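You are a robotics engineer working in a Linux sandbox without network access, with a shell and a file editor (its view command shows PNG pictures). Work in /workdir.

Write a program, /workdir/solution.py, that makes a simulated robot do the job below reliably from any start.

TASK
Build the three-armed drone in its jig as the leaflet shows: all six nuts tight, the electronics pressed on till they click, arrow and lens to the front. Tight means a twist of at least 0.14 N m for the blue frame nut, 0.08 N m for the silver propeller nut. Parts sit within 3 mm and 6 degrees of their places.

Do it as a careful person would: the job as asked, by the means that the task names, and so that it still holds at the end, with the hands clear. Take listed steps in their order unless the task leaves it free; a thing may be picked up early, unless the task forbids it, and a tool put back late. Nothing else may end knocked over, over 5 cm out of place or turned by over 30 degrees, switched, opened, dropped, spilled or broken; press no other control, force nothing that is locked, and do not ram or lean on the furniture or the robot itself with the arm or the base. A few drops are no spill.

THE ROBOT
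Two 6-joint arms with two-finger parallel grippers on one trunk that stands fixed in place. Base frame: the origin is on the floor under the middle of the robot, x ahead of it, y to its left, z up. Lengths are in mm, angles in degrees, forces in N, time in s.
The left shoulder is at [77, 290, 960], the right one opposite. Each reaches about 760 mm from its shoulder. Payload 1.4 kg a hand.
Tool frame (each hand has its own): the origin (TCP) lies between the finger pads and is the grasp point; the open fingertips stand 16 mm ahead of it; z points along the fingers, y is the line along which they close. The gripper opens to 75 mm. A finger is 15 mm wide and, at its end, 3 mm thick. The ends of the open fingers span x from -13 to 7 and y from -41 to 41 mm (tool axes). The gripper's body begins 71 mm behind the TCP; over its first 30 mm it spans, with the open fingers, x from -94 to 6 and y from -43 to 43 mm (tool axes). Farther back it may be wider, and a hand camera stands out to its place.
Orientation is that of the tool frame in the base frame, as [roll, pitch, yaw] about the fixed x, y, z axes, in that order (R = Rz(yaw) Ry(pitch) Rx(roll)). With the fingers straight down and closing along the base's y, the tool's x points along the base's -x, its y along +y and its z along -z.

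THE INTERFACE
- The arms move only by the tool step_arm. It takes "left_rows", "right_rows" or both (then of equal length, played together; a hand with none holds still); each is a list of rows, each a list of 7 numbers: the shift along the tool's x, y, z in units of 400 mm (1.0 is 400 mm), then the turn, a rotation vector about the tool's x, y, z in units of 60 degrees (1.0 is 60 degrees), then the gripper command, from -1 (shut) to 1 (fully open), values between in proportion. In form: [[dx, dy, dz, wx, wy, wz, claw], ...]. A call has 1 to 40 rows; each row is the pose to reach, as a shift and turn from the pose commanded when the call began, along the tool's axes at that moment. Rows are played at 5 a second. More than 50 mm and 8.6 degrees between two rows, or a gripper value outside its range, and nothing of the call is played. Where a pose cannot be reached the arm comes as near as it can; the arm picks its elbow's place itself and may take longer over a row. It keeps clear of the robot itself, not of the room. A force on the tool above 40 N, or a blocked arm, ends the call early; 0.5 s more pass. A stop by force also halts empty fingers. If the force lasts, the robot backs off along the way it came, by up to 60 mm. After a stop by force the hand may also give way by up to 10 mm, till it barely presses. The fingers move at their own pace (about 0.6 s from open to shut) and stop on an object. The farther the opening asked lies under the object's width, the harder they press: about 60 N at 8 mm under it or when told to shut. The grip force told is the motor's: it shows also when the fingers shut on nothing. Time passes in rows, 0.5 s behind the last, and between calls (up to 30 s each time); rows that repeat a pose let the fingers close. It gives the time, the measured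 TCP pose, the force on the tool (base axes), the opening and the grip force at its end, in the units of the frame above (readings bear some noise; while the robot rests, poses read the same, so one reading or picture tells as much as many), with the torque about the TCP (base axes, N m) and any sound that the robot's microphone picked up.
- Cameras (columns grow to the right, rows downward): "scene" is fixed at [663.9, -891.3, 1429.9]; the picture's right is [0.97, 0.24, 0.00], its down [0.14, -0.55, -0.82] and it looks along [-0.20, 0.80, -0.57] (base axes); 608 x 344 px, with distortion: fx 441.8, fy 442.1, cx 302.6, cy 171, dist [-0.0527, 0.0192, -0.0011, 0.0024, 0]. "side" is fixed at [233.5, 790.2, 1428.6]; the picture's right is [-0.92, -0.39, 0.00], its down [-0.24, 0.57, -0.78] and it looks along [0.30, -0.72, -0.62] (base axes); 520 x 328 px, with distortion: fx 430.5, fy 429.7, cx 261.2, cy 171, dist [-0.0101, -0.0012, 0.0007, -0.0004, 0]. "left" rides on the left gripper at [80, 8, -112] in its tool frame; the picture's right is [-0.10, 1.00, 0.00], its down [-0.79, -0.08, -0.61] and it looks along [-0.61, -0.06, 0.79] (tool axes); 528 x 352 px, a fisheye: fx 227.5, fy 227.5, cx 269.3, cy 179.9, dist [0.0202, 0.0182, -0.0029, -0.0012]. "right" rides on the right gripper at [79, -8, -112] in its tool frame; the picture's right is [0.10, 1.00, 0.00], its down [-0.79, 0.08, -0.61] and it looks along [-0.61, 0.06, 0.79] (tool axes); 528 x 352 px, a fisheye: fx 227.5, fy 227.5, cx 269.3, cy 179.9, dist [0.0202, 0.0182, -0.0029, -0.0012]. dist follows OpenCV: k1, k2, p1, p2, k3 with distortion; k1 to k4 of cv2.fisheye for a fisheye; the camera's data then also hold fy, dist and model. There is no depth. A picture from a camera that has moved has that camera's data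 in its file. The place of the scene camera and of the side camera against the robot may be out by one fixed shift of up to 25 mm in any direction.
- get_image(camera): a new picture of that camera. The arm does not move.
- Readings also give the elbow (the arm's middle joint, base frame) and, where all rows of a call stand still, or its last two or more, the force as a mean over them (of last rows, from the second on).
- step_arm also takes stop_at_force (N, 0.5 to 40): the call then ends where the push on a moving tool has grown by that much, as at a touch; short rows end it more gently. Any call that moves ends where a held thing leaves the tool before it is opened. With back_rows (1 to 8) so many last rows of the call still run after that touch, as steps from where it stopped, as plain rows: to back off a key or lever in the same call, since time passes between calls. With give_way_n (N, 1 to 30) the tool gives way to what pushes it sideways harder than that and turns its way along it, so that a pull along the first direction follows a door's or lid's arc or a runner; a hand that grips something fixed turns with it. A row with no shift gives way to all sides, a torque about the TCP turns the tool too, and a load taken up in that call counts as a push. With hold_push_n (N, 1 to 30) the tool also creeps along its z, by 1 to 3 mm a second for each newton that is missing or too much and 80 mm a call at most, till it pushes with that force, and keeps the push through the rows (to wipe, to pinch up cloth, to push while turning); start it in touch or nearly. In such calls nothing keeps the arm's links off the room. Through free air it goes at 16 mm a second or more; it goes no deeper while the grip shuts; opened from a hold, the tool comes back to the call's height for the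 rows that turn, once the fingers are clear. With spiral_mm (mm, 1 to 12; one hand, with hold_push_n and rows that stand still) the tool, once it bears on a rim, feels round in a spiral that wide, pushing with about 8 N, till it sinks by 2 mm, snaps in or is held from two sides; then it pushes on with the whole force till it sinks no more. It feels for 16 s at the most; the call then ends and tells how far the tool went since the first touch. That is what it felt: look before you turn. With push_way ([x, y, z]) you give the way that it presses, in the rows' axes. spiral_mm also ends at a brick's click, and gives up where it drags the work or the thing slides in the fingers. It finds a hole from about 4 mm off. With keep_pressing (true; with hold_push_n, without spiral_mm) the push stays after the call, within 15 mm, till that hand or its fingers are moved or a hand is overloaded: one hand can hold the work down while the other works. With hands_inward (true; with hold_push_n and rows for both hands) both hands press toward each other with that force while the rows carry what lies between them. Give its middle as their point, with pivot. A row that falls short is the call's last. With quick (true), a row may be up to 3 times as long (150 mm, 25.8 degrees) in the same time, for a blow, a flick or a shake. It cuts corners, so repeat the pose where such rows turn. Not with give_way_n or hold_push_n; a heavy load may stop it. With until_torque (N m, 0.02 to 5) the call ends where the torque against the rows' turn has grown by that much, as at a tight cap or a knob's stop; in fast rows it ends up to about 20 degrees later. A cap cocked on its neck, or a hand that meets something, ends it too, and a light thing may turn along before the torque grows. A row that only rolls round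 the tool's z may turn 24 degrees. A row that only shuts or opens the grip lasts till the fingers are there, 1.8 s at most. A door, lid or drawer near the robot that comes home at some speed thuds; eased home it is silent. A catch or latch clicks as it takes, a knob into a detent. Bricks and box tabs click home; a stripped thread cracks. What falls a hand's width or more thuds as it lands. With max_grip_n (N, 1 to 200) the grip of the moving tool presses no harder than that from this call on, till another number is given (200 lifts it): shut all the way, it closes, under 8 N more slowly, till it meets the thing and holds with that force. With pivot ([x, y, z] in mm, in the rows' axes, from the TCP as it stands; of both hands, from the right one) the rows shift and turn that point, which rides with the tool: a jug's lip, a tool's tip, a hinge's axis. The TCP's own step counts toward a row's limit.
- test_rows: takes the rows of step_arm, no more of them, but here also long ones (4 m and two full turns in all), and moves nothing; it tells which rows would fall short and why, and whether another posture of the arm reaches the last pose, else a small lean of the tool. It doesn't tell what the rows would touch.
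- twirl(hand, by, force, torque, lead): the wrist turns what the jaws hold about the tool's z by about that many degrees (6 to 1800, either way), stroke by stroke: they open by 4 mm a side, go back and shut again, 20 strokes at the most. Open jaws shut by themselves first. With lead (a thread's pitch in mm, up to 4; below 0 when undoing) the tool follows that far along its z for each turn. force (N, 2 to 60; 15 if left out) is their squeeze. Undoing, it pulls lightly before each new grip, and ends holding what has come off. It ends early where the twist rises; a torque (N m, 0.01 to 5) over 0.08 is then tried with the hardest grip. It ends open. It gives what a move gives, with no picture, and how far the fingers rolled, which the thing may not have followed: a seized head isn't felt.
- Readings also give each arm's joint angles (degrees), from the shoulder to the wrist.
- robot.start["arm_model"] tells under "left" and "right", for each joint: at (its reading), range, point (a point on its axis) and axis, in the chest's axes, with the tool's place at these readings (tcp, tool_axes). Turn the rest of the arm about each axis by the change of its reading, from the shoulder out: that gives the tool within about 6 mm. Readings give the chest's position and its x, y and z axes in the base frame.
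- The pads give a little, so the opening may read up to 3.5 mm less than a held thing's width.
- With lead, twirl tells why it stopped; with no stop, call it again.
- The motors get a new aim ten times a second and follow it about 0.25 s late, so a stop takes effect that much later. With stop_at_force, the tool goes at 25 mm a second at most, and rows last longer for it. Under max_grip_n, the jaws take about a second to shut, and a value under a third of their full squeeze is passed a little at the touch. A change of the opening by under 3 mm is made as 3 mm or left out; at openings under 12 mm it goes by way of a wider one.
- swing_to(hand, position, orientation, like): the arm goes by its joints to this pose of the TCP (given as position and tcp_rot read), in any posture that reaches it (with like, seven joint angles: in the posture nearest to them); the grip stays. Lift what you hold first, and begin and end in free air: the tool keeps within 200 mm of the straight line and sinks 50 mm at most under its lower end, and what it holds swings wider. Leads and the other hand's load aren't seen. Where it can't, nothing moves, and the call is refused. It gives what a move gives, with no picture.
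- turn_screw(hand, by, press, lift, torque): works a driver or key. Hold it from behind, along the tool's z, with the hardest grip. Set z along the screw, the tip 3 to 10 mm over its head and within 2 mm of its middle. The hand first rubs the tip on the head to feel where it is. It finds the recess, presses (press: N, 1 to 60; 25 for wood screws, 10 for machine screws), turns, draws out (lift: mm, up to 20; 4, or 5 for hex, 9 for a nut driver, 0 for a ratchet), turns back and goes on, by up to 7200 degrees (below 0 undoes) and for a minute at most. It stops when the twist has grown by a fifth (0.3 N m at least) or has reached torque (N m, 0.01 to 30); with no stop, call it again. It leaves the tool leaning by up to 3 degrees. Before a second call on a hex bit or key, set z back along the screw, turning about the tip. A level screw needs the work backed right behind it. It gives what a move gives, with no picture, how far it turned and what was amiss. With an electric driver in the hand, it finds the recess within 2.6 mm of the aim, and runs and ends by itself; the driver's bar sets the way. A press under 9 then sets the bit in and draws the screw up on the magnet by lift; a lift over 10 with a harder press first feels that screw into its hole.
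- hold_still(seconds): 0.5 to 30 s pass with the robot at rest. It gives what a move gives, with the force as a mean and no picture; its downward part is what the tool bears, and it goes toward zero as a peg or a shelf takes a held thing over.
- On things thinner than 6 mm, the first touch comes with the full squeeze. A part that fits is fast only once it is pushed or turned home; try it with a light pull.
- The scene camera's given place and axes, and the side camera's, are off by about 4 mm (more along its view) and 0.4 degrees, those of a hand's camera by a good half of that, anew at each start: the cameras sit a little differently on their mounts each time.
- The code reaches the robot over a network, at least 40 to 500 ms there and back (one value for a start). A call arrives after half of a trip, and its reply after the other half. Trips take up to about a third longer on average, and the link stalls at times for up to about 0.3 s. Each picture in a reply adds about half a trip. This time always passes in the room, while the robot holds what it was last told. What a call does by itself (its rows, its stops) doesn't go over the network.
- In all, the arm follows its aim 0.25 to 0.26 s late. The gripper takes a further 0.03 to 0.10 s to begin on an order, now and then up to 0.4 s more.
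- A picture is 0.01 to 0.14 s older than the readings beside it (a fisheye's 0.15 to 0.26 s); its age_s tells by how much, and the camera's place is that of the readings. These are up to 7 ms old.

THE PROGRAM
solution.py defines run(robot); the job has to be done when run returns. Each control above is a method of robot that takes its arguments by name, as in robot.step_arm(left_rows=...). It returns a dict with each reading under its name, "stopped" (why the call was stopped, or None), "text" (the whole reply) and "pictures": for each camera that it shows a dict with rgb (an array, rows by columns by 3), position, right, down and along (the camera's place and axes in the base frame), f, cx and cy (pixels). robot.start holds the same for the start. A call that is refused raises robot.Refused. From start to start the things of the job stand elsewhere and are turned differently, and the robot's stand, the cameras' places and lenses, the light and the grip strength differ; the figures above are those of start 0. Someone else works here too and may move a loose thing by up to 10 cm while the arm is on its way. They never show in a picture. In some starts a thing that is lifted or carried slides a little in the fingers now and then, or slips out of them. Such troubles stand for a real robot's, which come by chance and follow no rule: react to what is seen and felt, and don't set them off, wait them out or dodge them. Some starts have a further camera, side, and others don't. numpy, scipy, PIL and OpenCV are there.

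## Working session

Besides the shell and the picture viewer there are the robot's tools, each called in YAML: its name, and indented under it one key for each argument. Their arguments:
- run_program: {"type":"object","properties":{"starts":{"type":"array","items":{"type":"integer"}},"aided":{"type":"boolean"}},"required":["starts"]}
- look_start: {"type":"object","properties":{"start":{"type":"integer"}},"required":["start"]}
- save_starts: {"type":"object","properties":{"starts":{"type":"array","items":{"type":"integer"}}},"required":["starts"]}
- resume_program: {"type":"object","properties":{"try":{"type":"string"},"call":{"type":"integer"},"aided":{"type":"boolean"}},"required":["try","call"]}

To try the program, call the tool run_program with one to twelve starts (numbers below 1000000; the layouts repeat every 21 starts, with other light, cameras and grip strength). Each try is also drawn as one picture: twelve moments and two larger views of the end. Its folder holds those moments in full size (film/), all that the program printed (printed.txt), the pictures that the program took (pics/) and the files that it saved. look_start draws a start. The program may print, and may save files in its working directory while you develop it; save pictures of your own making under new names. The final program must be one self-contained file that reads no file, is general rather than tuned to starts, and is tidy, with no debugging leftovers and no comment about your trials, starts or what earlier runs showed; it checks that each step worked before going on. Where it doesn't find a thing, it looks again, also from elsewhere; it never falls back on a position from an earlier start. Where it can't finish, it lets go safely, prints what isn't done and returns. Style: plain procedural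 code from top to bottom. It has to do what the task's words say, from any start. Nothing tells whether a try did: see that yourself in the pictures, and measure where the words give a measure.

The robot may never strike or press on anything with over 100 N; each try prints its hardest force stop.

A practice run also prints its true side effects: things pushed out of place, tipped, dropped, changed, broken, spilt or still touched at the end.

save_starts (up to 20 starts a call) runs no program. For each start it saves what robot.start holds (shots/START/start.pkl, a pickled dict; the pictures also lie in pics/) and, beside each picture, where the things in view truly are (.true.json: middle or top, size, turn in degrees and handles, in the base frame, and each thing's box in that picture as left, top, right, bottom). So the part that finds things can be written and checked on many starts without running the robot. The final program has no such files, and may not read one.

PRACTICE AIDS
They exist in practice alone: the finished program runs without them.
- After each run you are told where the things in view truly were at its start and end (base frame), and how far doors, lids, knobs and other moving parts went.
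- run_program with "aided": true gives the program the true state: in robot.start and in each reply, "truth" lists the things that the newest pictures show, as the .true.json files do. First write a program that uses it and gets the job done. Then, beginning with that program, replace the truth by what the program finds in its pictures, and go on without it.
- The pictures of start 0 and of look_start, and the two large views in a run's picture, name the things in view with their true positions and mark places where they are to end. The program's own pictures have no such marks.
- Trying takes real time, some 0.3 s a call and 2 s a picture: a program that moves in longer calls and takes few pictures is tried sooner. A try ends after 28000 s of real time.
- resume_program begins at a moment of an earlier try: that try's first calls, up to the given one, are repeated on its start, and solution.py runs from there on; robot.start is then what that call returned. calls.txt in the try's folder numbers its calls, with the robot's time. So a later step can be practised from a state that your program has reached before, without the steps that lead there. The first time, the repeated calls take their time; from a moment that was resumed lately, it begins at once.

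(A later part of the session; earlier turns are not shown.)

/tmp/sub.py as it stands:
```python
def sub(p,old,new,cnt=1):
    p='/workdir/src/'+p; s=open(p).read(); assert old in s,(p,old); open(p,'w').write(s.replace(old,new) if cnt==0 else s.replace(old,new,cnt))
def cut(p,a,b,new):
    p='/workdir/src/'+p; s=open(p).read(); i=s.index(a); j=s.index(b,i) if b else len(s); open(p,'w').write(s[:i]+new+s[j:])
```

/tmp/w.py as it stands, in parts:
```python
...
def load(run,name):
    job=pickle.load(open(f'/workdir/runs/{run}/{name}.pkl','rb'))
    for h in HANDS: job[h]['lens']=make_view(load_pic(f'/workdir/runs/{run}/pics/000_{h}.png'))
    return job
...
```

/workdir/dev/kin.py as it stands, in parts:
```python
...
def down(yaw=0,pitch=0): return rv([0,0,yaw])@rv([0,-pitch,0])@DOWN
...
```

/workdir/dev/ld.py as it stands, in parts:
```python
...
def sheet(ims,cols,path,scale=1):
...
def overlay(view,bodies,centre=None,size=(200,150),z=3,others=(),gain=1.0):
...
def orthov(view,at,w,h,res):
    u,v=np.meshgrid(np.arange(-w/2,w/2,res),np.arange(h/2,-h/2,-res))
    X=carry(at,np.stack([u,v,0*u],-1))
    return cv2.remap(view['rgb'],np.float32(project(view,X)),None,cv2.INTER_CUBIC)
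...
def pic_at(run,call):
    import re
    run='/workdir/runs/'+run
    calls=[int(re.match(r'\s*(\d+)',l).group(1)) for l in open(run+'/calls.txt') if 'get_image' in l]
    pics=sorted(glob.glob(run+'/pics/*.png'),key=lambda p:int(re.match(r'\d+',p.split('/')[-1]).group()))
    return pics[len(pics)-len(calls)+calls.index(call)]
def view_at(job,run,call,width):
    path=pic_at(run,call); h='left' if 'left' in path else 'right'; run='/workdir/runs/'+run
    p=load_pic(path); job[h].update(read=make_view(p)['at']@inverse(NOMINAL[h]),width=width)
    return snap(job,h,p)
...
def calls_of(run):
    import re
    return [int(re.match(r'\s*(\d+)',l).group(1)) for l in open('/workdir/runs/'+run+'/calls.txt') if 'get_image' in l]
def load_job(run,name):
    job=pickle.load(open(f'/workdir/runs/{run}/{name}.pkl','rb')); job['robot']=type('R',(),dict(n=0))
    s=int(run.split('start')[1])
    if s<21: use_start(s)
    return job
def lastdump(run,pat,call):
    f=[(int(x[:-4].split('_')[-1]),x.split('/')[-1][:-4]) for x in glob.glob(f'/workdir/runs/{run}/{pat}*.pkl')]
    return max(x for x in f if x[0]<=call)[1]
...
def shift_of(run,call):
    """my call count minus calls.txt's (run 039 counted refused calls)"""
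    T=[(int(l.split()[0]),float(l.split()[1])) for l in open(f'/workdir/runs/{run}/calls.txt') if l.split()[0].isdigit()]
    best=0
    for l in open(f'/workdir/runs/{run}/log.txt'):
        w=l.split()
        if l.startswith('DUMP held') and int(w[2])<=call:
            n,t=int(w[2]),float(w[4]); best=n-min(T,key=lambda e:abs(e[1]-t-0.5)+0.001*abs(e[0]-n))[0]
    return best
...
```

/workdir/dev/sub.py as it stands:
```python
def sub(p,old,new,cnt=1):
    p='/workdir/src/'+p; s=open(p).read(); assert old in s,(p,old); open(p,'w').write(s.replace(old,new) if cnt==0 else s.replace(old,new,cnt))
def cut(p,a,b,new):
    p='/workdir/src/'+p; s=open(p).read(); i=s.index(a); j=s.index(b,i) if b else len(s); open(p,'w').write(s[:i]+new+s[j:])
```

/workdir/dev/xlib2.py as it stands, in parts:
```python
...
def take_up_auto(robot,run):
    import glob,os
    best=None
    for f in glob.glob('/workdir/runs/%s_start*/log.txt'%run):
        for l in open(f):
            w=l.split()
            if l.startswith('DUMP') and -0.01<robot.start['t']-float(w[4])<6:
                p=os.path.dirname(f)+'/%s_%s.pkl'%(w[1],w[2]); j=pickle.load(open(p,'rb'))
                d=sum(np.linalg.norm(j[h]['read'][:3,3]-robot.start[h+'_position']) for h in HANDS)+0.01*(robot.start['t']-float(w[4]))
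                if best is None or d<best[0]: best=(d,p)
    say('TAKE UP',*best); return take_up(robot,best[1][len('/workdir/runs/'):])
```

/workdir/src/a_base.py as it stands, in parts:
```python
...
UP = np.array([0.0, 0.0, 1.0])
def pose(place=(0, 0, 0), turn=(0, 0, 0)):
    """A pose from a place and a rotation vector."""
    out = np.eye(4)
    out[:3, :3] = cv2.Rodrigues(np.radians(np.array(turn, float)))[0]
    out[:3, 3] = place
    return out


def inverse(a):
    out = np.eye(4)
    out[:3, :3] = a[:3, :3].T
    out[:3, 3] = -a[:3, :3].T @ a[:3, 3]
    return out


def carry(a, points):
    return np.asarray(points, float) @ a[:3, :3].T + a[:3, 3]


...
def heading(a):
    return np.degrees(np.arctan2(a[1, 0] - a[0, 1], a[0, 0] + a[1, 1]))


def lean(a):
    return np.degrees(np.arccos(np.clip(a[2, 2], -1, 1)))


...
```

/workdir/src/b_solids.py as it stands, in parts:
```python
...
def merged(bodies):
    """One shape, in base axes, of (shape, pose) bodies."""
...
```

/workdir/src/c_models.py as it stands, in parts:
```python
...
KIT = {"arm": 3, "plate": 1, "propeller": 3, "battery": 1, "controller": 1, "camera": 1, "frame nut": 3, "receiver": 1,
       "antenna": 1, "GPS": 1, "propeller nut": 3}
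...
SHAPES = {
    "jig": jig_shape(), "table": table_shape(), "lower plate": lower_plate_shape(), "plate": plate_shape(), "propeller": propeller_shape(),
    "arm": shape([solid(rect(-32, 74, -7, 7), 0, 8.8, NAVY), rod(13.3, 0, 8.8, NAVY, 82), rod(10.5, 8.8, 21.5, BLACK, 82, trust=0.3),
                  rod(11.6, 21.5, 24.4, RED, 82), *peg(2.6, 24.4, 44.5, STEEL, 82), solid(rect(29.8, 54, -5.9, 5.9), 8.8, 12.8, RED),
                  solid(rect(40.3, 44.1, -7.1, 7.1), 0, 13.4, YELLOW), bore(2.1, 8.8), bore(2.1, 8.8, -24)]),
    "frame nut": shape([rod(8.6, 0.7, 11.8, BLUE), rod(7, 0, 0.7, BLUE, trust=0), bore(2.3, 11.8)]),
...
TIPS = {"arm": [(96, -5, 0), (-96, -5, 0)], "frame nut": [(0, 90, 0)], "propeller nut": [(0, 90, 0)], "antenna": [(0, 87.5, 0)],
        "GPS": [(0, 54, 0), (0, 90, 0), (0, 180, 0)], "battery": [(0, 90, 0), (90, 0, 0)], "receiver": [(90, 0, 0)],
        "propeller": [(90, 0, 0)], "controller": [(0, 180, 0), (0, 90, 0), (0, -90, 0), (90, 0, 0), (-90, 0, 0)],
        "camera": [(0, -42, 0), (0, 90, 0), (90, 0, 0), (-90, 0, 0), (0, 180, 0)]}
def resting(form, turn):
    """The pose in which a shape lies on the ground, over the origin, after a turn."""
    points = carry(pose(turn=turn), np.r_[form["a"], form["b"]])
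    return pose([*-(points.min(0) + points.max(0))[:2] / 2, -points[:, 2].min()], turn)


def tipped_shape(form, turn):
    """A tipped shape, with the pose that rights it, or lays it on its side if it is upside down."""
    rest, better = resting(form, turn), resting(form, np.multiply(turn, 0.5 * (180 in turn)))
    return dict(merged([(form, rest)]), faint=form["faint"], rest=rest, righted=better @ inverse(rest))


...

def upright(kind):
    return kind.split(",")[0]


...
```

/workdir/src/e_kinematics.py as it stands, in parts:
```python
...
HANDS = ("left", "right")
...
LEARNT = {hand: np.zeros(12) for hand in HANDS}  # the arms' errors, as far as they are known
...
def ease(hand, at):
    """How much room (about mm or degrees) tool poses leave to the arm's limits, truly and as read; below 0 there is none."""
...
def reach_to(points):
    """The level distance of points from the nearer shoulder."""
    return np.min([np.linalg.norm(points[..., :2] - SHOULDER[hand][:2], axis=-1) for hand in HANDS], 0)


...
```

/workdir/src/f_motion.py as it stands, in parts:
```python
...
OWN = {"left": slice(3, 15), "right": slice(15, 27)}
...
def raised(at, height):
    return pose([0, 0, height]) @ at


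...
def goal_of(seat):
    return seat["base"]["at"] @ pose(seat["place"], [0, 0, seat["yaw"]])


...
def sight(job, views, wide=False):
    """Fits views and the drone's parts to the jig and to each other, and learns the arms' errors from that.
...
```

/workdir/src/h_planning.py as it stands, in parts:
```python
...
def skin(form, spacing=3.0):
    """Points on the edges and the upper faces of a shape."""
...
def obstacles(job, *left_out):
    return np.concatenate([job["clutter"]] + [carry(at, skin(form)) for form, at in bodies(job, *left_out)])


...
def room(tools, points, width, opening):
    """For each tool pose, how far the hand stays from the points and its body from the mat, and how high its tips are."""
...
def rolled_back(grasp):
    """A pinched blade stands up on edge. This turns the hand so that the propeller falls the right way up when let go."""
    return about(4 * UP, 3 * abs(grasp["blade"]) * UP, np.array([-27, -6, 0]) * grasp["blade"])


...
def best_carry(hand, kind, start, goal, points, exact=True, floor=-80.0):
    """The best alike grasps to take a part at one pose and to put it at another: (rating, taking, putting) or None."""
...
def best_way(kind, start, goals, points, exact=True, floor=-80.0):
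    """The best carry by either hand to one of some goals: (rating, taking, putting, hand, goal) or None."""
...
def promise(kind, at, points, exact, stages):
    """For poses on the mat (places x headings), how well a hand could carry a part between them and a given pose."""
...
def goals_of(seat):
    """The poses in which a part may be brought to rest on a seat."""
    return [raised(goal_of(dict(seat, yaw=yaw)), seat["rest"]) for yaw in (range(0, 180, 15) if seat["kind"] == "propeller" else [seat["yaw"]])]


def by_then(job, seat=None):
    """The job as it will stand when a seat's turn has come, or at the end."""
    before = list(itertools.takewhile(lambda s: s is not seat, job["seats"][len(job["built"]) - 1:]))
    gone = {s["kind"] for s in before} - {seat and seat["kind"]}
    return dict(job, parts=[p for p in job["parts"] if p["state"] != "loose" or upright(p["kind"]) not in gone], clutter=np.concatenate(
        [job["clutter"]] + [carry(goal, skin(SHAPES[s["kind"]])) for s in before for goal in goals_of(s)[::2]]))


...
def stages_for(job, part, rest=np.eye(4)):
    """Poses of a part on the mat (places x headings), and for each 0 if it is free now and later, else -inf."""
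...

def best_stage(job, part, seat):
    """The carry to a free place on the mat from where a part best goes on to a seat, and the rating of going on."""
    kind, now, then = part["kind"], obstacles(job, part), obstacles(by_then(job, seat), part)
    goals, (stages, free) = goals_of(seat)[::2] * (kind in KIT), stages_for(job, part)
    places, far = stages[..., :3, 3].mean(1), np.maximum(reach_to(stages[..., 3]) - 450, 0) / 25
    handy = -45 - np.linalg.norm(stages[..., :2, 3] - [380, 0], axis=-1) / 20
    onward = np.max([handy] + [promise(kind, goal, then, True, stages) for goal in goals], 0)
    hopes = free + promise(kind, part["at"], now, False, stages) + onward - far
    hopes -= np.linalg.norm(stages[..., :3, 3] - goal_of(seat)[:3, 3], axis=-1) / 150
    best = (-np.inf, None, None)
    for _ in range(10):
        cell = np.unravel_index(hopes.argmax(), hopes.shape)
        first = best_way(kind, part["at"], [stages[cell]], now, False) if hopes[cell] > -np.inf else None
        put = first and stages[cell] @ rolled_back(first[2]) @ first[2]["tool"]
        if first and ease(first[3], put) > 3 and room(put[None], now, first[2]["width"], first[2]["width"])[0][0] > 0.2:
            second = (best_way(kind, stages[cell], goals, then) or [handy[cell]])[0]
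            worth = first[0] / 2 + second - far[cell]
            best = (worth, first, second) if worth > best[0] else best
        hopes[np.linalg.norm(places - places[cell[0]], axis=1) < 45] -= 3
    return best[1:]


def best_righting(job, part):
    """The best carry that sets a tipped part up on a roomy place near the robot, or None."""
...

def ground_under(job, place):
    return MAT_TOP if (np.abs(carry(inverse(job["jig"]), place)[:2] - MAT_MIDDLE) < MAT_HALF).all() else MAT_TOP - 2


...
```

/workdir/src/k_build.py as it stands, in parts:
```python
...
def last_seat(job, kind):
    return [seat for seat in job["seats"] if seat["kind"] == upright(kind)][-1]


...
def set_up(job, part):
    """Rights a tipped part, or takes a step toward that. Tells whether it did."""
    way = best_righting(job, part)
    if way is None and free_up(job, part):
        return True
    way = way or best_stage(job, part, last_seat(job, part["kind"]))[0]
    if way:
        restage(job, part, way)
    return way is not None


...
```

View /tmp/pv.png

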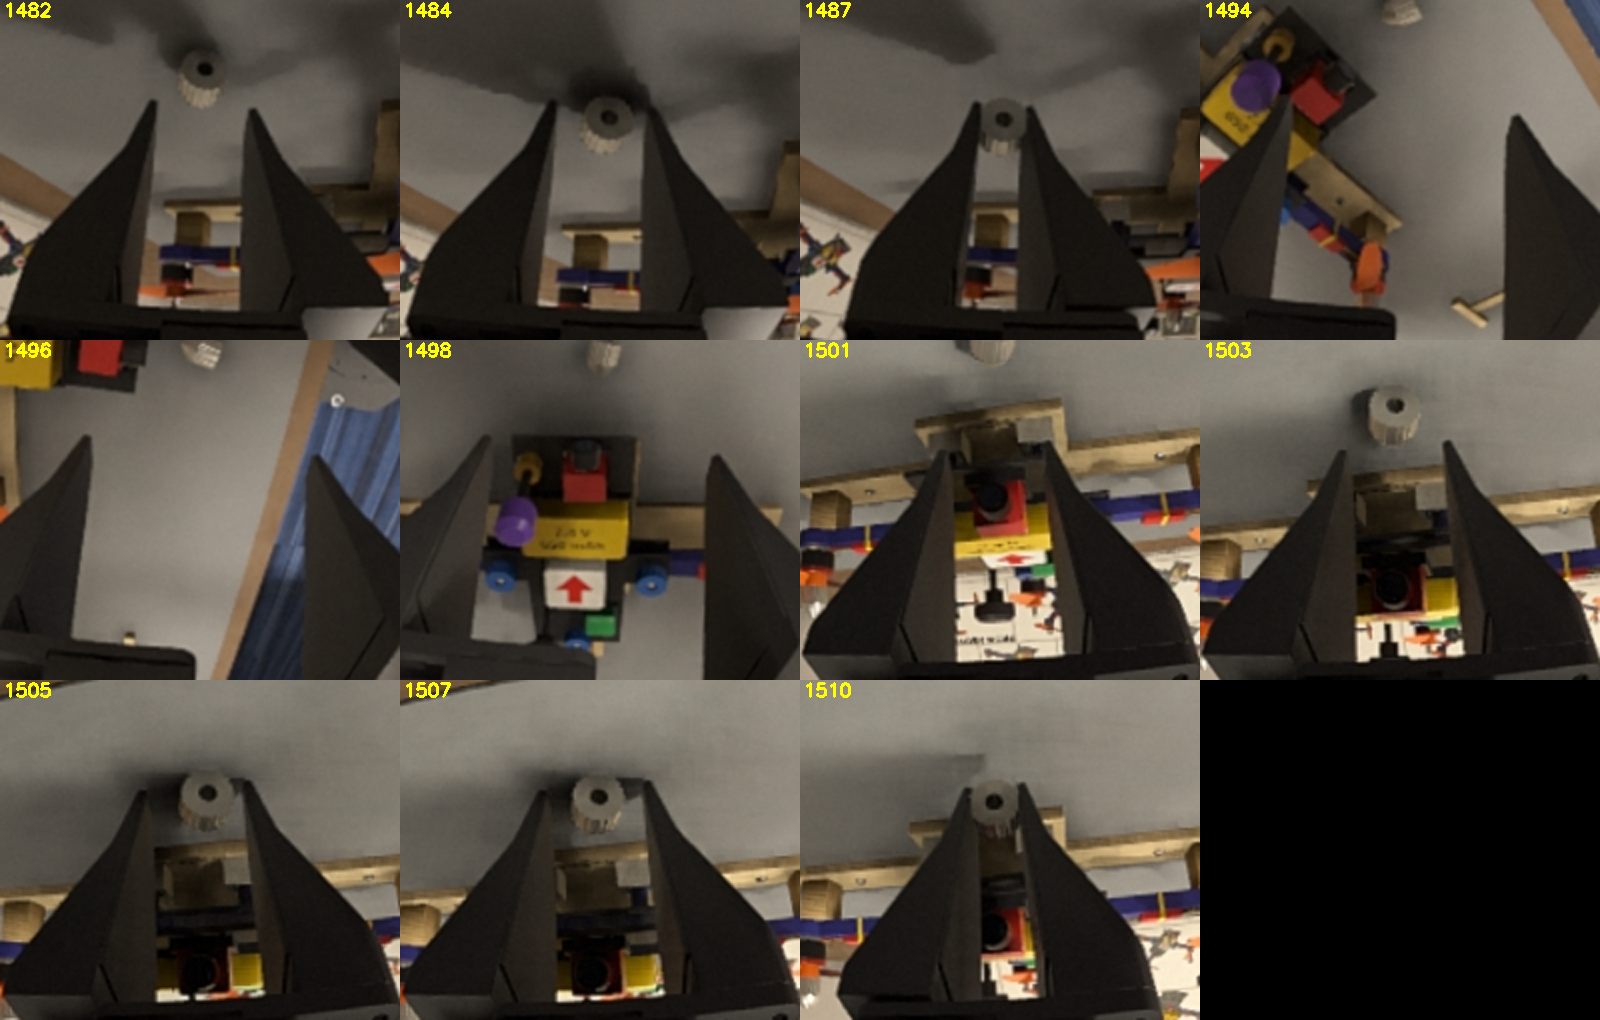

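```bash
cd /workdir && cat > /tmp/d6.py <<'EOF'
exec(open('/workdir/dev/ld.py').read())
import time
pts=np.zeros((1,3))
for k in SHAPES:
    if ',' not in k: continue
    turn=np.array(eval(k.split('by ')[1]),float); form=SHAPES[upright(k)]; out=[]
    for share in ((0,0.17,0.28) if 180 not in turn else (0.5,0.6,0.67)):
        r=resting(form,turn*share)@inverse(SHAPES[k]['rest'])
        goals=[pose([400,-200,742],y*UP)@r for y in range(0,360,30)]
        R=[]
        for y in range(0,360,45):
            best=None
            for g in goals:
                f=best_carry('right',k,pose([420,-250,742],y*UP),g,pts,False,best[0] if best else -45)
                best=f or best
            R.append(best)
        ok=[b for b in R if b]
        out.append((share,len(ok),ok and round(max(b[0] for b in ok)),ok and max(ok,key=lambda b:b[0])[1]['name']))
    print(k,out)
EOF
time python /tmp/d6.py
```

```text
arm, tipped by (96, -5, 0) [(0, 0, [], []), (0.17, 7, -11, (4, -93, -30, 7.5)), (0.28, 8, -7, (4, -93, -20, 7.5))]
arm, tipped by (-96, -5, 0) [(0, 0, [], []), (0.17, 6, -11, (4, 93, -30, 7.5)), (0.28, 8, -7, (4, 93, -20, 7.5))]
frame nut, tipped by (0, 90, 0) [(0, 0, [], []), (0.17, 8, -1, (0, 180, 50, 5.5)), (0.28, 8, 1, (0, 180, 43, 7.5))]
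propeller nut, tipped by (0, 90, 0) [(0, 0, [], []), (0.17, 8, -1, (0, 180, 50, 5.5)), (0.28, 8, 3, (0, 0, -20, 7.5))]
antenna, tipped by (0, 87.5, 0) [(0, 6, 1, (0, 180, 46, 7.5)), (0.17, 8, 1, (0, 180, 43, 7.5)), (0.28, 8, 2, (0, 180, 20, 5.5))]
GPS, tipped by (0, 54, 0) [(0, 8, 4, (0, 0, -10, 7.5)), (0.17, 8, 5, (0, 0, 0, 7.5)), (0.28, 8, 5, (0, 0, 0, 7.5))]
GPS, tipped by (0, 90, 0) [(0, 4, -17, (0, 180, 56, 2.5)), (0.17, 8, 1, (0, 180, 48, 7.5)), (0.28, 8, 3, (0, 0, -20, 7.5))]
GPS, tipped by (0, 180, 0) [(0.5, 4, -32, (13, 180, 56, 2.5)), (0.6, 8, 0, (0, 0, -20, 5.5)), (0.67, 8, 2, (0, -15, -10, 5.5))]
battery, tipped by (0, 90, 0) [(0, 4, -19, (1, 180, 56, 2.5)), (0.17, 8, 0, (1, 180, 48, 7.5)), (0.28, 8, 2, (1, 0, -20, 7.5))]
battery, tipped by (90, 0, 0) [(0, 5, -3, (2, -90, -40, 7.5)), (0.17, 8, 2, (0, -90, -30, 7.5)), (0.28, 8, 3, (0, -90, -10, 7.5))]
receiver, tipped by (90, 0, 0) [(0, 0, [], []), (0.17, 8, 1, (1, 90, 48, 7.5)), (0.28, 8, 3, (1, -90, -20, 7.5))]
propeller, tipped by (90, 0, 0) [(0, 8, -5, (27, 0, 10, 7.5)), (0.17, 8, -5, (27, 0, 10, 7.5)), (0.28, 8, -5, (27, 0, 10, 7.5))]
controller, tipped by (0, 180, 0) [(0.5, 7, -21, (0, -180, 54, 2.5)), (0.6, 8, -3, (0, 0, -20, 2.5)), (0.67, 8, -1, (0, 0, -10, 2.5))]
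controller, tipped by (0, 90, 0) [(0, 3, -18, (2, 0, -40, 5.5)), (0.17, 8, 2, (0, 0, -30, 7.5)), (0.28, 8, 3, (0, 0, -20, 7.5))]
controller, tipped by (0, -90, 0) [(0, 3, -18, (4, 180, -40, 5.5)), (0.17, 8, 2, (0, 180, -30, 7.5)), (0.28, 8, 3, (0, 180, -20, 7.5))]
controller, tipped by (90, 0, 0) [(0, 3, -18, (5, -90, -40, 5.5)), (0.17, 8, 2, (0, -90, -30, 7.5)), (0.28, 8, 3, (0, -90, -20, 7.5))]
controller, tipped by (-90, 0, 0) [(0, 3, -18, (3, 90, -40, 5.5)), (0.17, 8, 2, (0, 90, -30, 7.5)), (0.28, 8, 3, (0, 90, -20, 7.5))]
camera, tipped by (0, -42, 0) [(0, 8, 5, (0, 180, 0, 7.5)), (0.17, 8, 5, (0, 0, 10, 7.5)), (0.28, 8, 5, (0, 0, 10, 7.5))]
camera, tipped by (0, 90, 0) [(0, 4, -29, (2, 180, 56, 2.5)), (0.17, 8, 1, (0, 180, 48, 7.5)), (0.28, 8, 2, (0, 180, 37, 7.5))]
camera, tipped by (90, 0, 0) [(0, 4, -34, (2, 90, 56, 2.5)), (0.17, 8, -11, (9, 90, 48, 7.5)), (0.28, 8, -9, (21, 270, -20, 7.5))]
camera, tipped by (-90, 0, 0) [(0, 4, -34, (2, -90, 56, 2.5)), (0.17, 8, -11, (21, 270, 48, 7.5)), (0.28, 8, -9, (9, 90, -20, 7.5))]
camera, tipped by (0, 180, 0) [(0.5, 4, -30, (15, 180, 56, 2.5)), (0.6, 8, 1, (0, -180, 46, 7.5)), (0.67, 8, 4, (0, 0, -10, 7.5))]
real	2m27.930s
user	2m17.924s
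sys	0m10.113s
```

```bash
cd /workdir && cat > /tmp/e7.py <<'EOF'
exec(open('/workdir/dev/sub.py').read())
cut('c_models.py','def tipped_shape(','def upright(','''def tipped_shape(kind, turn):
    """A tipped shape, with the motion after which it falls upright when let go, or on its side if it is upside down."""
    form, left_over = SHAPES[kind], 0.6 if 180 in turn else 0.18 * (kind != "antenna")
    rest, better = resting(form, turn), resting(form, np.multiply(turn, left_over))
    return dict(merged([(form, rest)]), faint=form["faint"], rest=rest, righted=better @ inverse(rest))


SHAPES.update({f"{kind}, tipped by {turn}": tipped_shape(kind, turn) for kind in TIPS for turn in TIPS[kind]})


''')
EOF
python /tmp/e7.py; cat > /tmp/d5.py <<'EOF'
exec(open('/workdir/dev/ld.py').read())
import time
job=load_job('039_start9',lastdump('039_start9','seat18',9999)); LEARNT.update({h:job['model'][OWN[h]] for h in HANDS})
job['parts']=[p for p in job['parts'] if p['state']!='loose']
for at in (pose([556.9,-195.7,742],64.8*UP),pose([358,-11,742],-6*UP)):
    part=dict(kind="propeller nut, tipped by (0, 90, 0)",state='loose',at=at,share=0.8); j=dict(job,parts=job['parts']+[part])
    t=time.time(); w=best_righting(j,part); print(w and (w[0],w[3],w[1]['name'],w[4][:3,3],lean(w[4])),time.time()-t)
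EOF
python /tmp/d5.py; for s in 0 1 2 4 5 6 8 9 13 14 17 18; do awk -v s=$s '/DUMP seat0/{f=1} f&&/found propeller nut/{print s": "$0}' runs/039_start$s/log.txt | cut -c1-110 | head -8; done | head -50
```

```text
None 1.3776934146881104
None 1.520766019821167
0:   found propeller nut 0.82 0.88 [397.48 126.26 741.97] -0.15 0.11
1:   found propeller nut, tipped by (0, 90, 0) 0.4 0.85 [379.73 103.41 741.99] 128.68 0.03
1:   found propeller nut 0.95 0.87 [421.15 379.2  741.97] -1.59 0.11
4:   found propeller nut 0.96 0.93 [ 536.98 -262.2   742.05] -0.52 0.13
4:   found propeller nut, tipped by (0, 90, 0) 0.49 0.71 [ 544.36 -273.36  742.06] -92.62 0.05
4:   found propeller nut, tipped by (0, 90, 0) 0.52 0.76 [ 544.82 -272.96  742.05] -90.61 0.03
4:   found propeller nut, tipped by (0, 90, 0) 0.54 0.78 [ 544.84 -272.81  742.02] -91.35 0.03
4:   found propeller nut 0.81 0.56 [ 413.54 -378.03  742.01] 0.28 0.06
4:   found propeller nut 0.8 0.65 [ 413.16 -375.72  742.  ] -0.97 0.01
6:   found propeller nut 0.8 0.81 [570.4  -86.1  742.29] -0.52 0.02
6:   found propeller nut 0.95 0.96 [590.15 -76.33 742.14] -1.77 0.06
9:   found propeller nut 0.88 0.73 [ 552.95 -141.67  742.05] 35.0 0.04
9:   found propeller nut 0.81 0.59 [ 582.21 -190.61  742.18] 139.5 0.04
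9:   found propeller nut 0.87 0.54 [ 579.58 -189.76  742.1 ] 0.71 0.02
9:   found propeller nut 0.79 0.7 [ 582.16 -190.31  742.22] 151.59 0.13
9:   found propeller nut, tipped by (0, 90, 0) 0.36 0.72 [ 557.02 -195.51  742.08] 81.71 0.01
9:   found propeller nut, tipped by (0, 90, 0) 0.42 0.75 [ 556.9  -195.68  742.08] 64.81 0.01
9:   found propeller nut, tipped by (0, 90, 0) 0.72 0.81 [357.46 -10.53 741.99] -3.81 0.03
9:   found propeller nut, tipped by (0, 90, 0) 0.7 0.74 [358.41 -11.5  742.  ] -6.29 0.02
13:   found propeller nut 0.99 0.92 [ 616.51 -142.37  742.02] -0.96 0.1
13:   found propeller nut 0.98 0.91 [ 617.84 -144.92  742.05] 0.39 0.18
14:   found propeller nut 0.84 0.53 [377.43 303.59 742.09] -0.64 0.17
14:   found propeller nut 0.84 0.53 [377.43 303.59 742.09] -0.64 0.17
14:   found propeller nut 0.74 0.54 [379.22 273.31 742.01] 1.84 0.16
14:   found propeller nut 0.74 0.54 [389.57 289.41 741.97] -0.64 0.17
14:   found propeller nut 0.7 0.58 [377.12 273.81 742.  ] -2.63 0.08
14:   found propeller nut 0.82 0.49 [378.   272.   741.98] 2.23 0.01
14:   found propeller nut 0.74 0.56 [379.14 272.38 742.01] 127.04 0.07
```

```bash
cd /workdir && cat >> /tmp/d5.py <<'EOF'
stages, free = stages_for(j, part, SHAPES[part["kind"]]["righted"])
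places, points = stages[..., :3, 3].mean(1), obstacles(j, part)
hopes = np.minimum(KDTree(points[:, :2]).query(places[:, :2])[0], 70) - np.abs(reach_to(places) - 360) / 4 + free.max(1)
k=hopes.argmax(); print(places[k],hopes[k],(free[k]==0).sum(), stages[k,0])
for pts in (points,np.zeros((1,3))):
    for G in (stages[k][::2],raised(stages[k][::2],0.5),raised(stages[k][::2],1.5)):
        w=best_way(part['kind'],part['at'],G,pts,False,-45); print(w and (w[0],w[3],w[1]['name']))
EOF
python /tmp/d5.py
```

```text
None 1.383303165435791
None 1.5023889541625977
[ 414.17 -370.13  751.12] 69.73893070570313 24 [[   0.28    0.     -0.96  421.96]
 [  -0.      1.      0.   -369.86]
 [   0.96    0.      0.28  751.12]
 [   0.      0.      0.      1.  ]]
None
None
None
(np.float64(-12.640639110603892), 'right', (0, 0, -20, 5.5))
(np.float64(-11.173081410765512), 'right', (0, 0, -20, 7.5))
(np.float64(-9.810122693201244), 'right', (0, 0, -20, 7.5))
```

```bash
cd /workdir && cat > /tmp/e8.py <<'EOF'
exec(open('/workdir/dev/sub.py').read())
cut('h_planning.py','def best_stage(','def ground_under(','''def roominess(job, part, places):
    return np.minimum(KDTree(obstacles(job, part)[:, :2]).query(places[:, :2])[0], 110)


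def upright_goals(job, part, count):
    """Poses on some roomy places near the robot in which to let go of a tipped part."""
    stages, free = stages_for(job, part, SHAPES[part["kind"]]["righted"])
    places, goals = stages[..., :3, 3].mean(1), []
    hopes = roominess(job, part, places) - np.abs(reach_to(places) - 400) / 3 + free.max(1)
    for _ in range(count):
        k = hopes.argmax()
        goals += list(stages[k, free[k] == 0][::2])
        hopes[np.linalg.norm(places - places[k], axis=1) < 70] = -np.inf
    return goals


def best_stage(job, part, seat):
    """The carry to a free place on the mat from where a part best goes on to a seat, or is righted, and the rating of that."""
    kind, now, exact = part["kind"], obstacles(job, part), part["kind"] in KIT
    goals, then = (goals_of(seat)[::2], obstacles(by_then(job, seat), part)) if exact else (upright_goals(job, part, 1), now)
    stages, free = stages_for(job, part)
    places, far = stages[..., :3, 3].mean(1), np.maximum(reach_to(stages[..., 3]) - 450, 0) / 25
    handy = -45 - np.linalg.norm(stages[..., :2, 3] - [380, 0], axis=-1) / 20
    onward = np.max([handy] + [promise(kind, goal, then, exact, stages) for goal in goals], 0)
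    hopes = free + promise(kind, part["at"], now, False, stages) + onward - far
    hopes += (-np.linalg.norm(places - goal_of(seat)[:3, 3], axis=1) / 150 if exact else roominess(job, part, places) / 10)[:, None]
    best = (-np.inf, None, None)
    for _ in range(10):
        cell = np.unravel_index(hopes.argmax(), hopes.shape)
        first = best_way(kind, part["at"], [stages[cell]], now, False) if hopes[cell] > -np.inf else None
        put = first and stages[cell] @ rolled_back(first[2]) @ first[2]["tool"]
        if first and ease(first[3], put) > 3 and room(put[None], now, first[2]["width"], first[2]["width"])[0][0] > 0.2:
            second = (best_way(kind, stages[cell], goals, then, exact) or [handy[cell]])[0]
            worth = first[0] / 2 + second - far[cell]
            best = (worth, first, second) if worth > best[0] else best
        hopes[np.linalg.norm(places - places[cell[0]], axis=1) < 45] -= 3
    return best[1:]


''')
sub('k_build.py','''    way = best_righting(job, part)
''','''    way = best_way(part["kind"], part["at"], upright_goals(job, part, 3), obstacles(job, part), False, -25)
''')
EOF
python /tmp/e8.py; cat > /tmp/d5.py <<'EOF'
exec(open('/workdir/dev/ld.py').read())
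import time
job=load_job('039_start9',lastdump('039_start9','seat18',9999)); LEARNT.update({h:job['model'][OWN[h]] for h in HANDS})
job['parts']=[p for p in job['parts'] if p['state']!='loose']
for kind in ("propeller nut, tipped by (0, 90, 0)","arm, tipped by (96, -5, 0)","camera, tipped by (90, 0, 0)"):
  for at in (pose([556.9,-195.7,742],64.8*UP),pose([338,-11,742],-6*UP if 'arm' not in kind else 84*UP)):
    part=dict(kind=kind,state='loose',at=at,share=0.8); j=dict(job,parts=job['parts']+[part])
    t=time.time(); w=best_way(part["kind"], part["at"], upright_goals(j, part, 3), obstacles(j, part), False, -25); print(kind,w and (w[0],w[3],w[1]['name'],w[4][:3,3],lean(w[4])),time.time()-t)
    w,o=best_stage(j,part,last_seat(j,kind)); print('   ',w and (w[0],w[3],w[1]['name'],w[4][:3,3],heading(w[4])),o,time.time()-t)
EOF
python /tmp/d5.py; grep -n "found propeller nut" runs/039_start14/log.txt | sed -n '4,7p'; grep -n "SETB\|DUMP" runs/039_start14/log.txt | tail -22 | cut -c1-100
```

```text
propeller nut, tipped by (0, 90, 0) None 1.0903303623199463
    (np.float64(2.88), 'right', (0, 0, 31, 7.5), array([ 313.85, -149.66,  742.  ]), np.float64(104.97760890327154)) -4.488444811472137 9.911280870437622
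propeller nut, tipped by (0, 90, 0) None 1.1980814933776855
    (np.float64(-0.4121400537941642), 'left', (0, 0, 31, 7.5), array([314.48,  89.33, 742.  ]), np.float64(-105.02239109672846)) -1.3999999999999995 9.914826154708862
arm, tipped by (96, -5, 0) None 0.6245012283325195
    (np.float64(-6.76), 'right', (4, -93, 28, 7.5), array([375.85, 139.94, 742.  ]), np.float64(134.97760890327154)) -10.63734995017617 7.116153955459595
arm, tipped by (96, -5, 0) None 0.6156930923461914
    (np.float64(-4.6), 'left', (4, -93, 10, 7.5), array([375.85, 139.94, 742.  ]), np.float64(134.97760890327154)) -10.63734995017617 7.189934492111206
camera, tipped by (90, 0, 0) None 0.9036195278167725
    (np.float64(-7.1866666666666665), 'right', (3, 0, 20, 7.5), array([ 495.89, -309.03,  742.  ]), np.float64(-15.022391096728514)) -10.9564507624448 7.380928993225098
camera, tipped by (90, 0, 0) (np.float64(-20.327543714220532), 'left', (20, 255, -30, 4), array([461.62, 255.57, 751.99]), np.float64(73.8)) 1.1646921634674072
    (np.float64(-6.704979250140703), 'right', (12, 135, 10, 7.5), array([ 332.23, -370.76,  742.  ]), np.float64(149.97760890327154)) -10.976246876406032 9.201848268508911
87:  found propeller nut 0.81 0.69 [396.22 -99.13 742.01] 0.62 0.04
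1146:  found propeller nut 0.84 0.53 [377.43 303.59 742.09] -0.64 0.17
1155:  found propeller nut 0.84 0.53 [377.43 303.59 742.09] -0.64 0.17
1169:  found propeller nut 0.74 0.54 [379.22 273.31 742.01] 1.84 0.16
885:DUMP seat13 824 t 1655.2
894:DUMP held13 834 t 1677.5
977:DUMP seat14 887 t 1774.2
987:DUMP held14 897 t 1797.1
1018:DUMP seat15 918 t 1835.2
1042:DUMP held15 950 t 1919.6
1073:DUMP seat16 971 t 1959.2
1083:DUMP held16 983 t 1988.3
1134:SETBACK the propeller nut is not on its seat 1017
1139:SETBACK the propeller nut is not where it was 1019
1166:SETBACK the propeller nut is not where it was 1027
1212:DUMP held16 1049 t 2122.1
1263:DUMP rest16 1082 t 2185.6
1293:DUMP seat17 1121 t 2307.6
1302:DUMP held17 1131 t 2331.6
1389:DUMP rest17 1187 t 2440.1
1431:DUMP seat18 1235 t 2578.5
1474:SETBACK no upright propeller nut is to be seen 1295
1518:SETBACK no upright propeller nut is to be seen 1355
1546:SETBACK the propeller nut is not where it was 1380
1588:SETBACK the propeller nut is not where it was 1390
1676:SETBACK no upright propeller nut is to be seen 1457
```

```bash
cd /workdir && sed -n 1120,1172p runs/039_start14/log.txt | grep -v "HEARD\|sight" | cut -c1-170 | head -32; cat > /tmp/d5.py <<'EOF'
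exec(open('/workdir/dev/ld.py').read())
run='039_start14'
job=load_job(run,lastdump(run,'seat16',9999)); C=calls_of(run); ims=[]
def say(*a): pass
for c in [c for c in C if 1015<=c<=1032][:6]:
    v=view_at(job,run,c,75); sight(job,[v])
    ims.append(overlay(v,[(SHAPES['propeller nut'],pose([377.4,303.6,742])),(SHAPES['propeller nut'],pose([379.2,273.3,742]))],[378,290,742],(170,130),3))
sheet(ims,3,'/tmp/pv.png')
EOF
python /tmp/d5.py
```

```text
  misfit 1006 [-0.21  0.14 -2.35 -0.01 -0.03  0.  ] F [-1.6  1.   3.1] lag [ 1.08 -0.49  8.74] at [  5.06 125.31  72.23]
    drone [ 0.6  -0.31  0.03  0.01  0.17 -0.19]
CHECK propeller nut 0.16 [-0.57 -0.77 -0.31  0.03  0.88 -0.  ]
   TRUTH silver propeller nut [-67.31  44.52   7.  ] [16.0, 16.0, 19.0] -55.69 {'tilt': 90, 'foot_top_z': [740.0, 759.0]}
CHECK propeller nut 0.16 [-0.57 -0.77 -0.31  0.03  0.88 -0.  ]
   TRUTH silver propeller nut [-67.31  44.52   7.  ] [16.0, 16.0, 19.0] -55.69 {'tilt': 90, 'foot_top_z': [740.0, 759.0]}
CHECK propeller nut 0.16 [-0.57 -0.77 -0.31  0.03  0.88 -0.  ]
   TRUTH silver propeller nut [-67.31  44.52   7.  ] [16.0, 16.0, 19.0] -55.69 {'tilt': 90, 'foot_top_z': [740.0, 759.0]}
CHECK propeller nut 0.16 [-0.57 -0.77 -0.31  0.03  0.88 -0.  ]
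   TRUTH silver propeller nut [-67.31  44.52   7.  ] [16.0, 16.0, 19.0] -55.69 {'tilt': 90, 'foot_top_z': [740.0, 759.0]}
SETBACK the propeller nut is not on its seat 1017
PLAN propeller nut left 2.67 True (0, 270, 10, 5.5) [483.45 149.48]
take propeller nut left (0, 270, 10, 5.5) 0.31 [-4.32 10.57 -0.39  0.12 -0.05  0.79] [478.28 160.09 812.49]
   TRUTH orange propeller [  2.25 125.9   61.  ] [101.0, 14.0, 8.0] -136.69 {'tilt': 0, 'foot_top_z': [800.0, 808.0]}
SETBACK the propeller nut is not where it was 1019
     no propeller nut, tipped by (0, 90, 0) 0.29 0.57 [423.96 288.21 742.04] -46.47 0.02
     no propeller nut, tipped by (0, 90, 0) 0.23 0.42 [413.9   65.39 742.16] -93.56 0.04
     no propeller nut 0.33 0.38 [486.46 303.88 742.  ] -0.74 0.01
     no propeller nut 0.84 0.53 [377.43 303.59 742.09] -0.64 0.17
  found propeller nut 0.84 0.53 [377.43 303.59 742.09] -0.64 0.17
     no propeller nut 0.74 0.52 [377.29 303.94 742.05] -173.33 0.11
     no propeller nut, tipped by (0, 90, 0) 0.3 0.61 [379.73 271.77 741.93] -98.36 0.06
     no propeller nut, tipped by (0, 90, 0) 0.49 0.54 [375.71 304.8  742.08] -174.09 0.0
     no propeller nut 0.59 0.5 [379.51 274.46 742.04] 1.26 0.08
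     no propeller nut 0.55 0.47 [379.85 274.06 741.97] -98.29 0.1
     no propeller nut 0.56 0.3 [413.84  71.03 742.05] -0.93 0.07
     no propeller nut 0.84 0.53 [377.43 303.59 742.09] -0.64 0.17
  found propeller nut 0.84 0.53 [377.43 303.59 742.09] -0.64 0.17
     no propeller nut 0.74 0.52 [377.29 303.94 742.05] -173.33 0.11
     no propeller nut, tipped by (0, 90, 0) 0.3 0.61 [379.73 271.77 741.93] -98.36 0.06
     no propeller nut, tipped by (0, 90, 0) 0.49 0.54 [375.71 304.8  742.08] -174.09 0.0
     no propeller nut 0.59 0.5 [379.51 274.46 742.04] 1.26 0.08
```

View /tmp/pv.png

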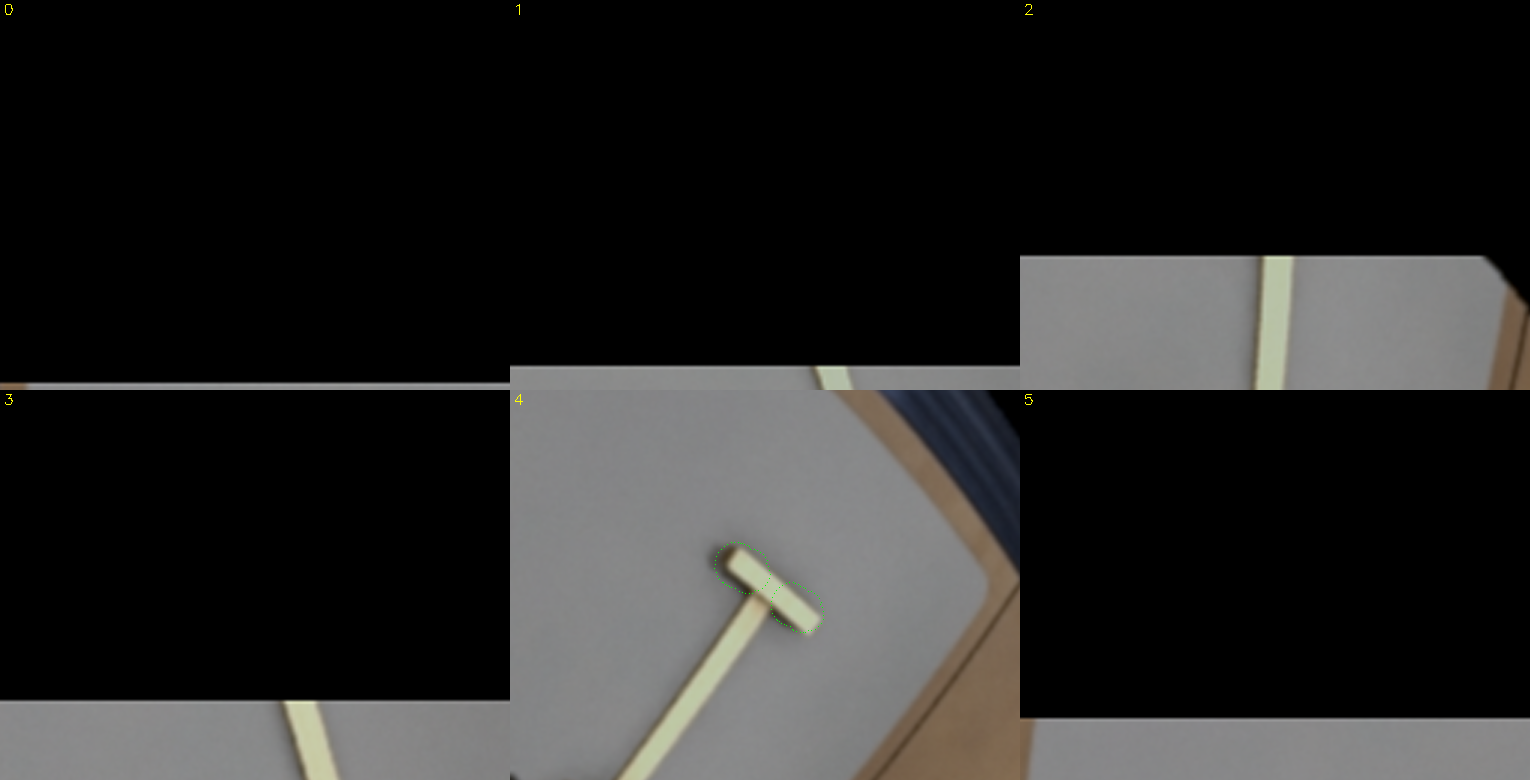

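```bash
cd /workdir; cat > /tmp/d5.py <<'EOF'
exec(open('/workdir/dev/ld.py').read())
import re
def say(*a): pass
ims=[]
for s in (0,1,2,4,5,6,8,9,13,14,17,18):
    run=f'039_start{s}'; job=load_job(run,lastdump(run,'seat0',9999)); C=calls_of(run)
    l=[l for l in open(f'/workdir/runs/{run}/log.txt') if 'found plate' in l][0]; x=[float(v) for v in re.findall(r'-?\d+\.?\d*',l)]
    P=pose([x[2],x[3],742],x[5]*UP)
    try: n=int(lastdump(run,'seat4',9999).split('_')[1])
    except Exception: continue
    job=load_job(run,lastdump(run,'seat4',9999)); best=None
    for c in [c for c in C if c>n][:400]:
        p=json.load(open(pic_at(run,c)[:-4]+'.json')); to=P[:3,3]-p['position']; d=np.linalg.norm(to); a=np.degrees(np.arccos(to@p['along']/d))
        sc=d+6*max(a-15,0)-300*(-to[2]/d)+200*(to@p['down']>0)
        if best is None or sc<best[0]: best=(sc,c)
    v=view_at(job,run,best[1],75); sight(job,[v])
    im=np.clip(orthov(v,raised(P,5),260,160,0.5),0,255).astype(np.uint8).copy()
    for q in carry(inverse(P),job['clutter']):
        cv2.circle(im,(int(260+2*q[0]),int(160-2*q[1])),1,(255,0,0),-1)
    for q in skin(SHAPES['plate'])[::7]: cv2.circle(im,(int(260+2*q[0]),int(160-2*q[1])),0,(0,255,0),-1)
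    cv2.putText(im,f'L{s} z{x[4]:.0f} lean{x[6]:.0f}',(30,20),0,0.6,(255,255,0),2); ims.append(im)
sheet(ims,3,'/tmp/pv.png')
EOF
python /tmp/d5.py
```

```text
(no output)
```

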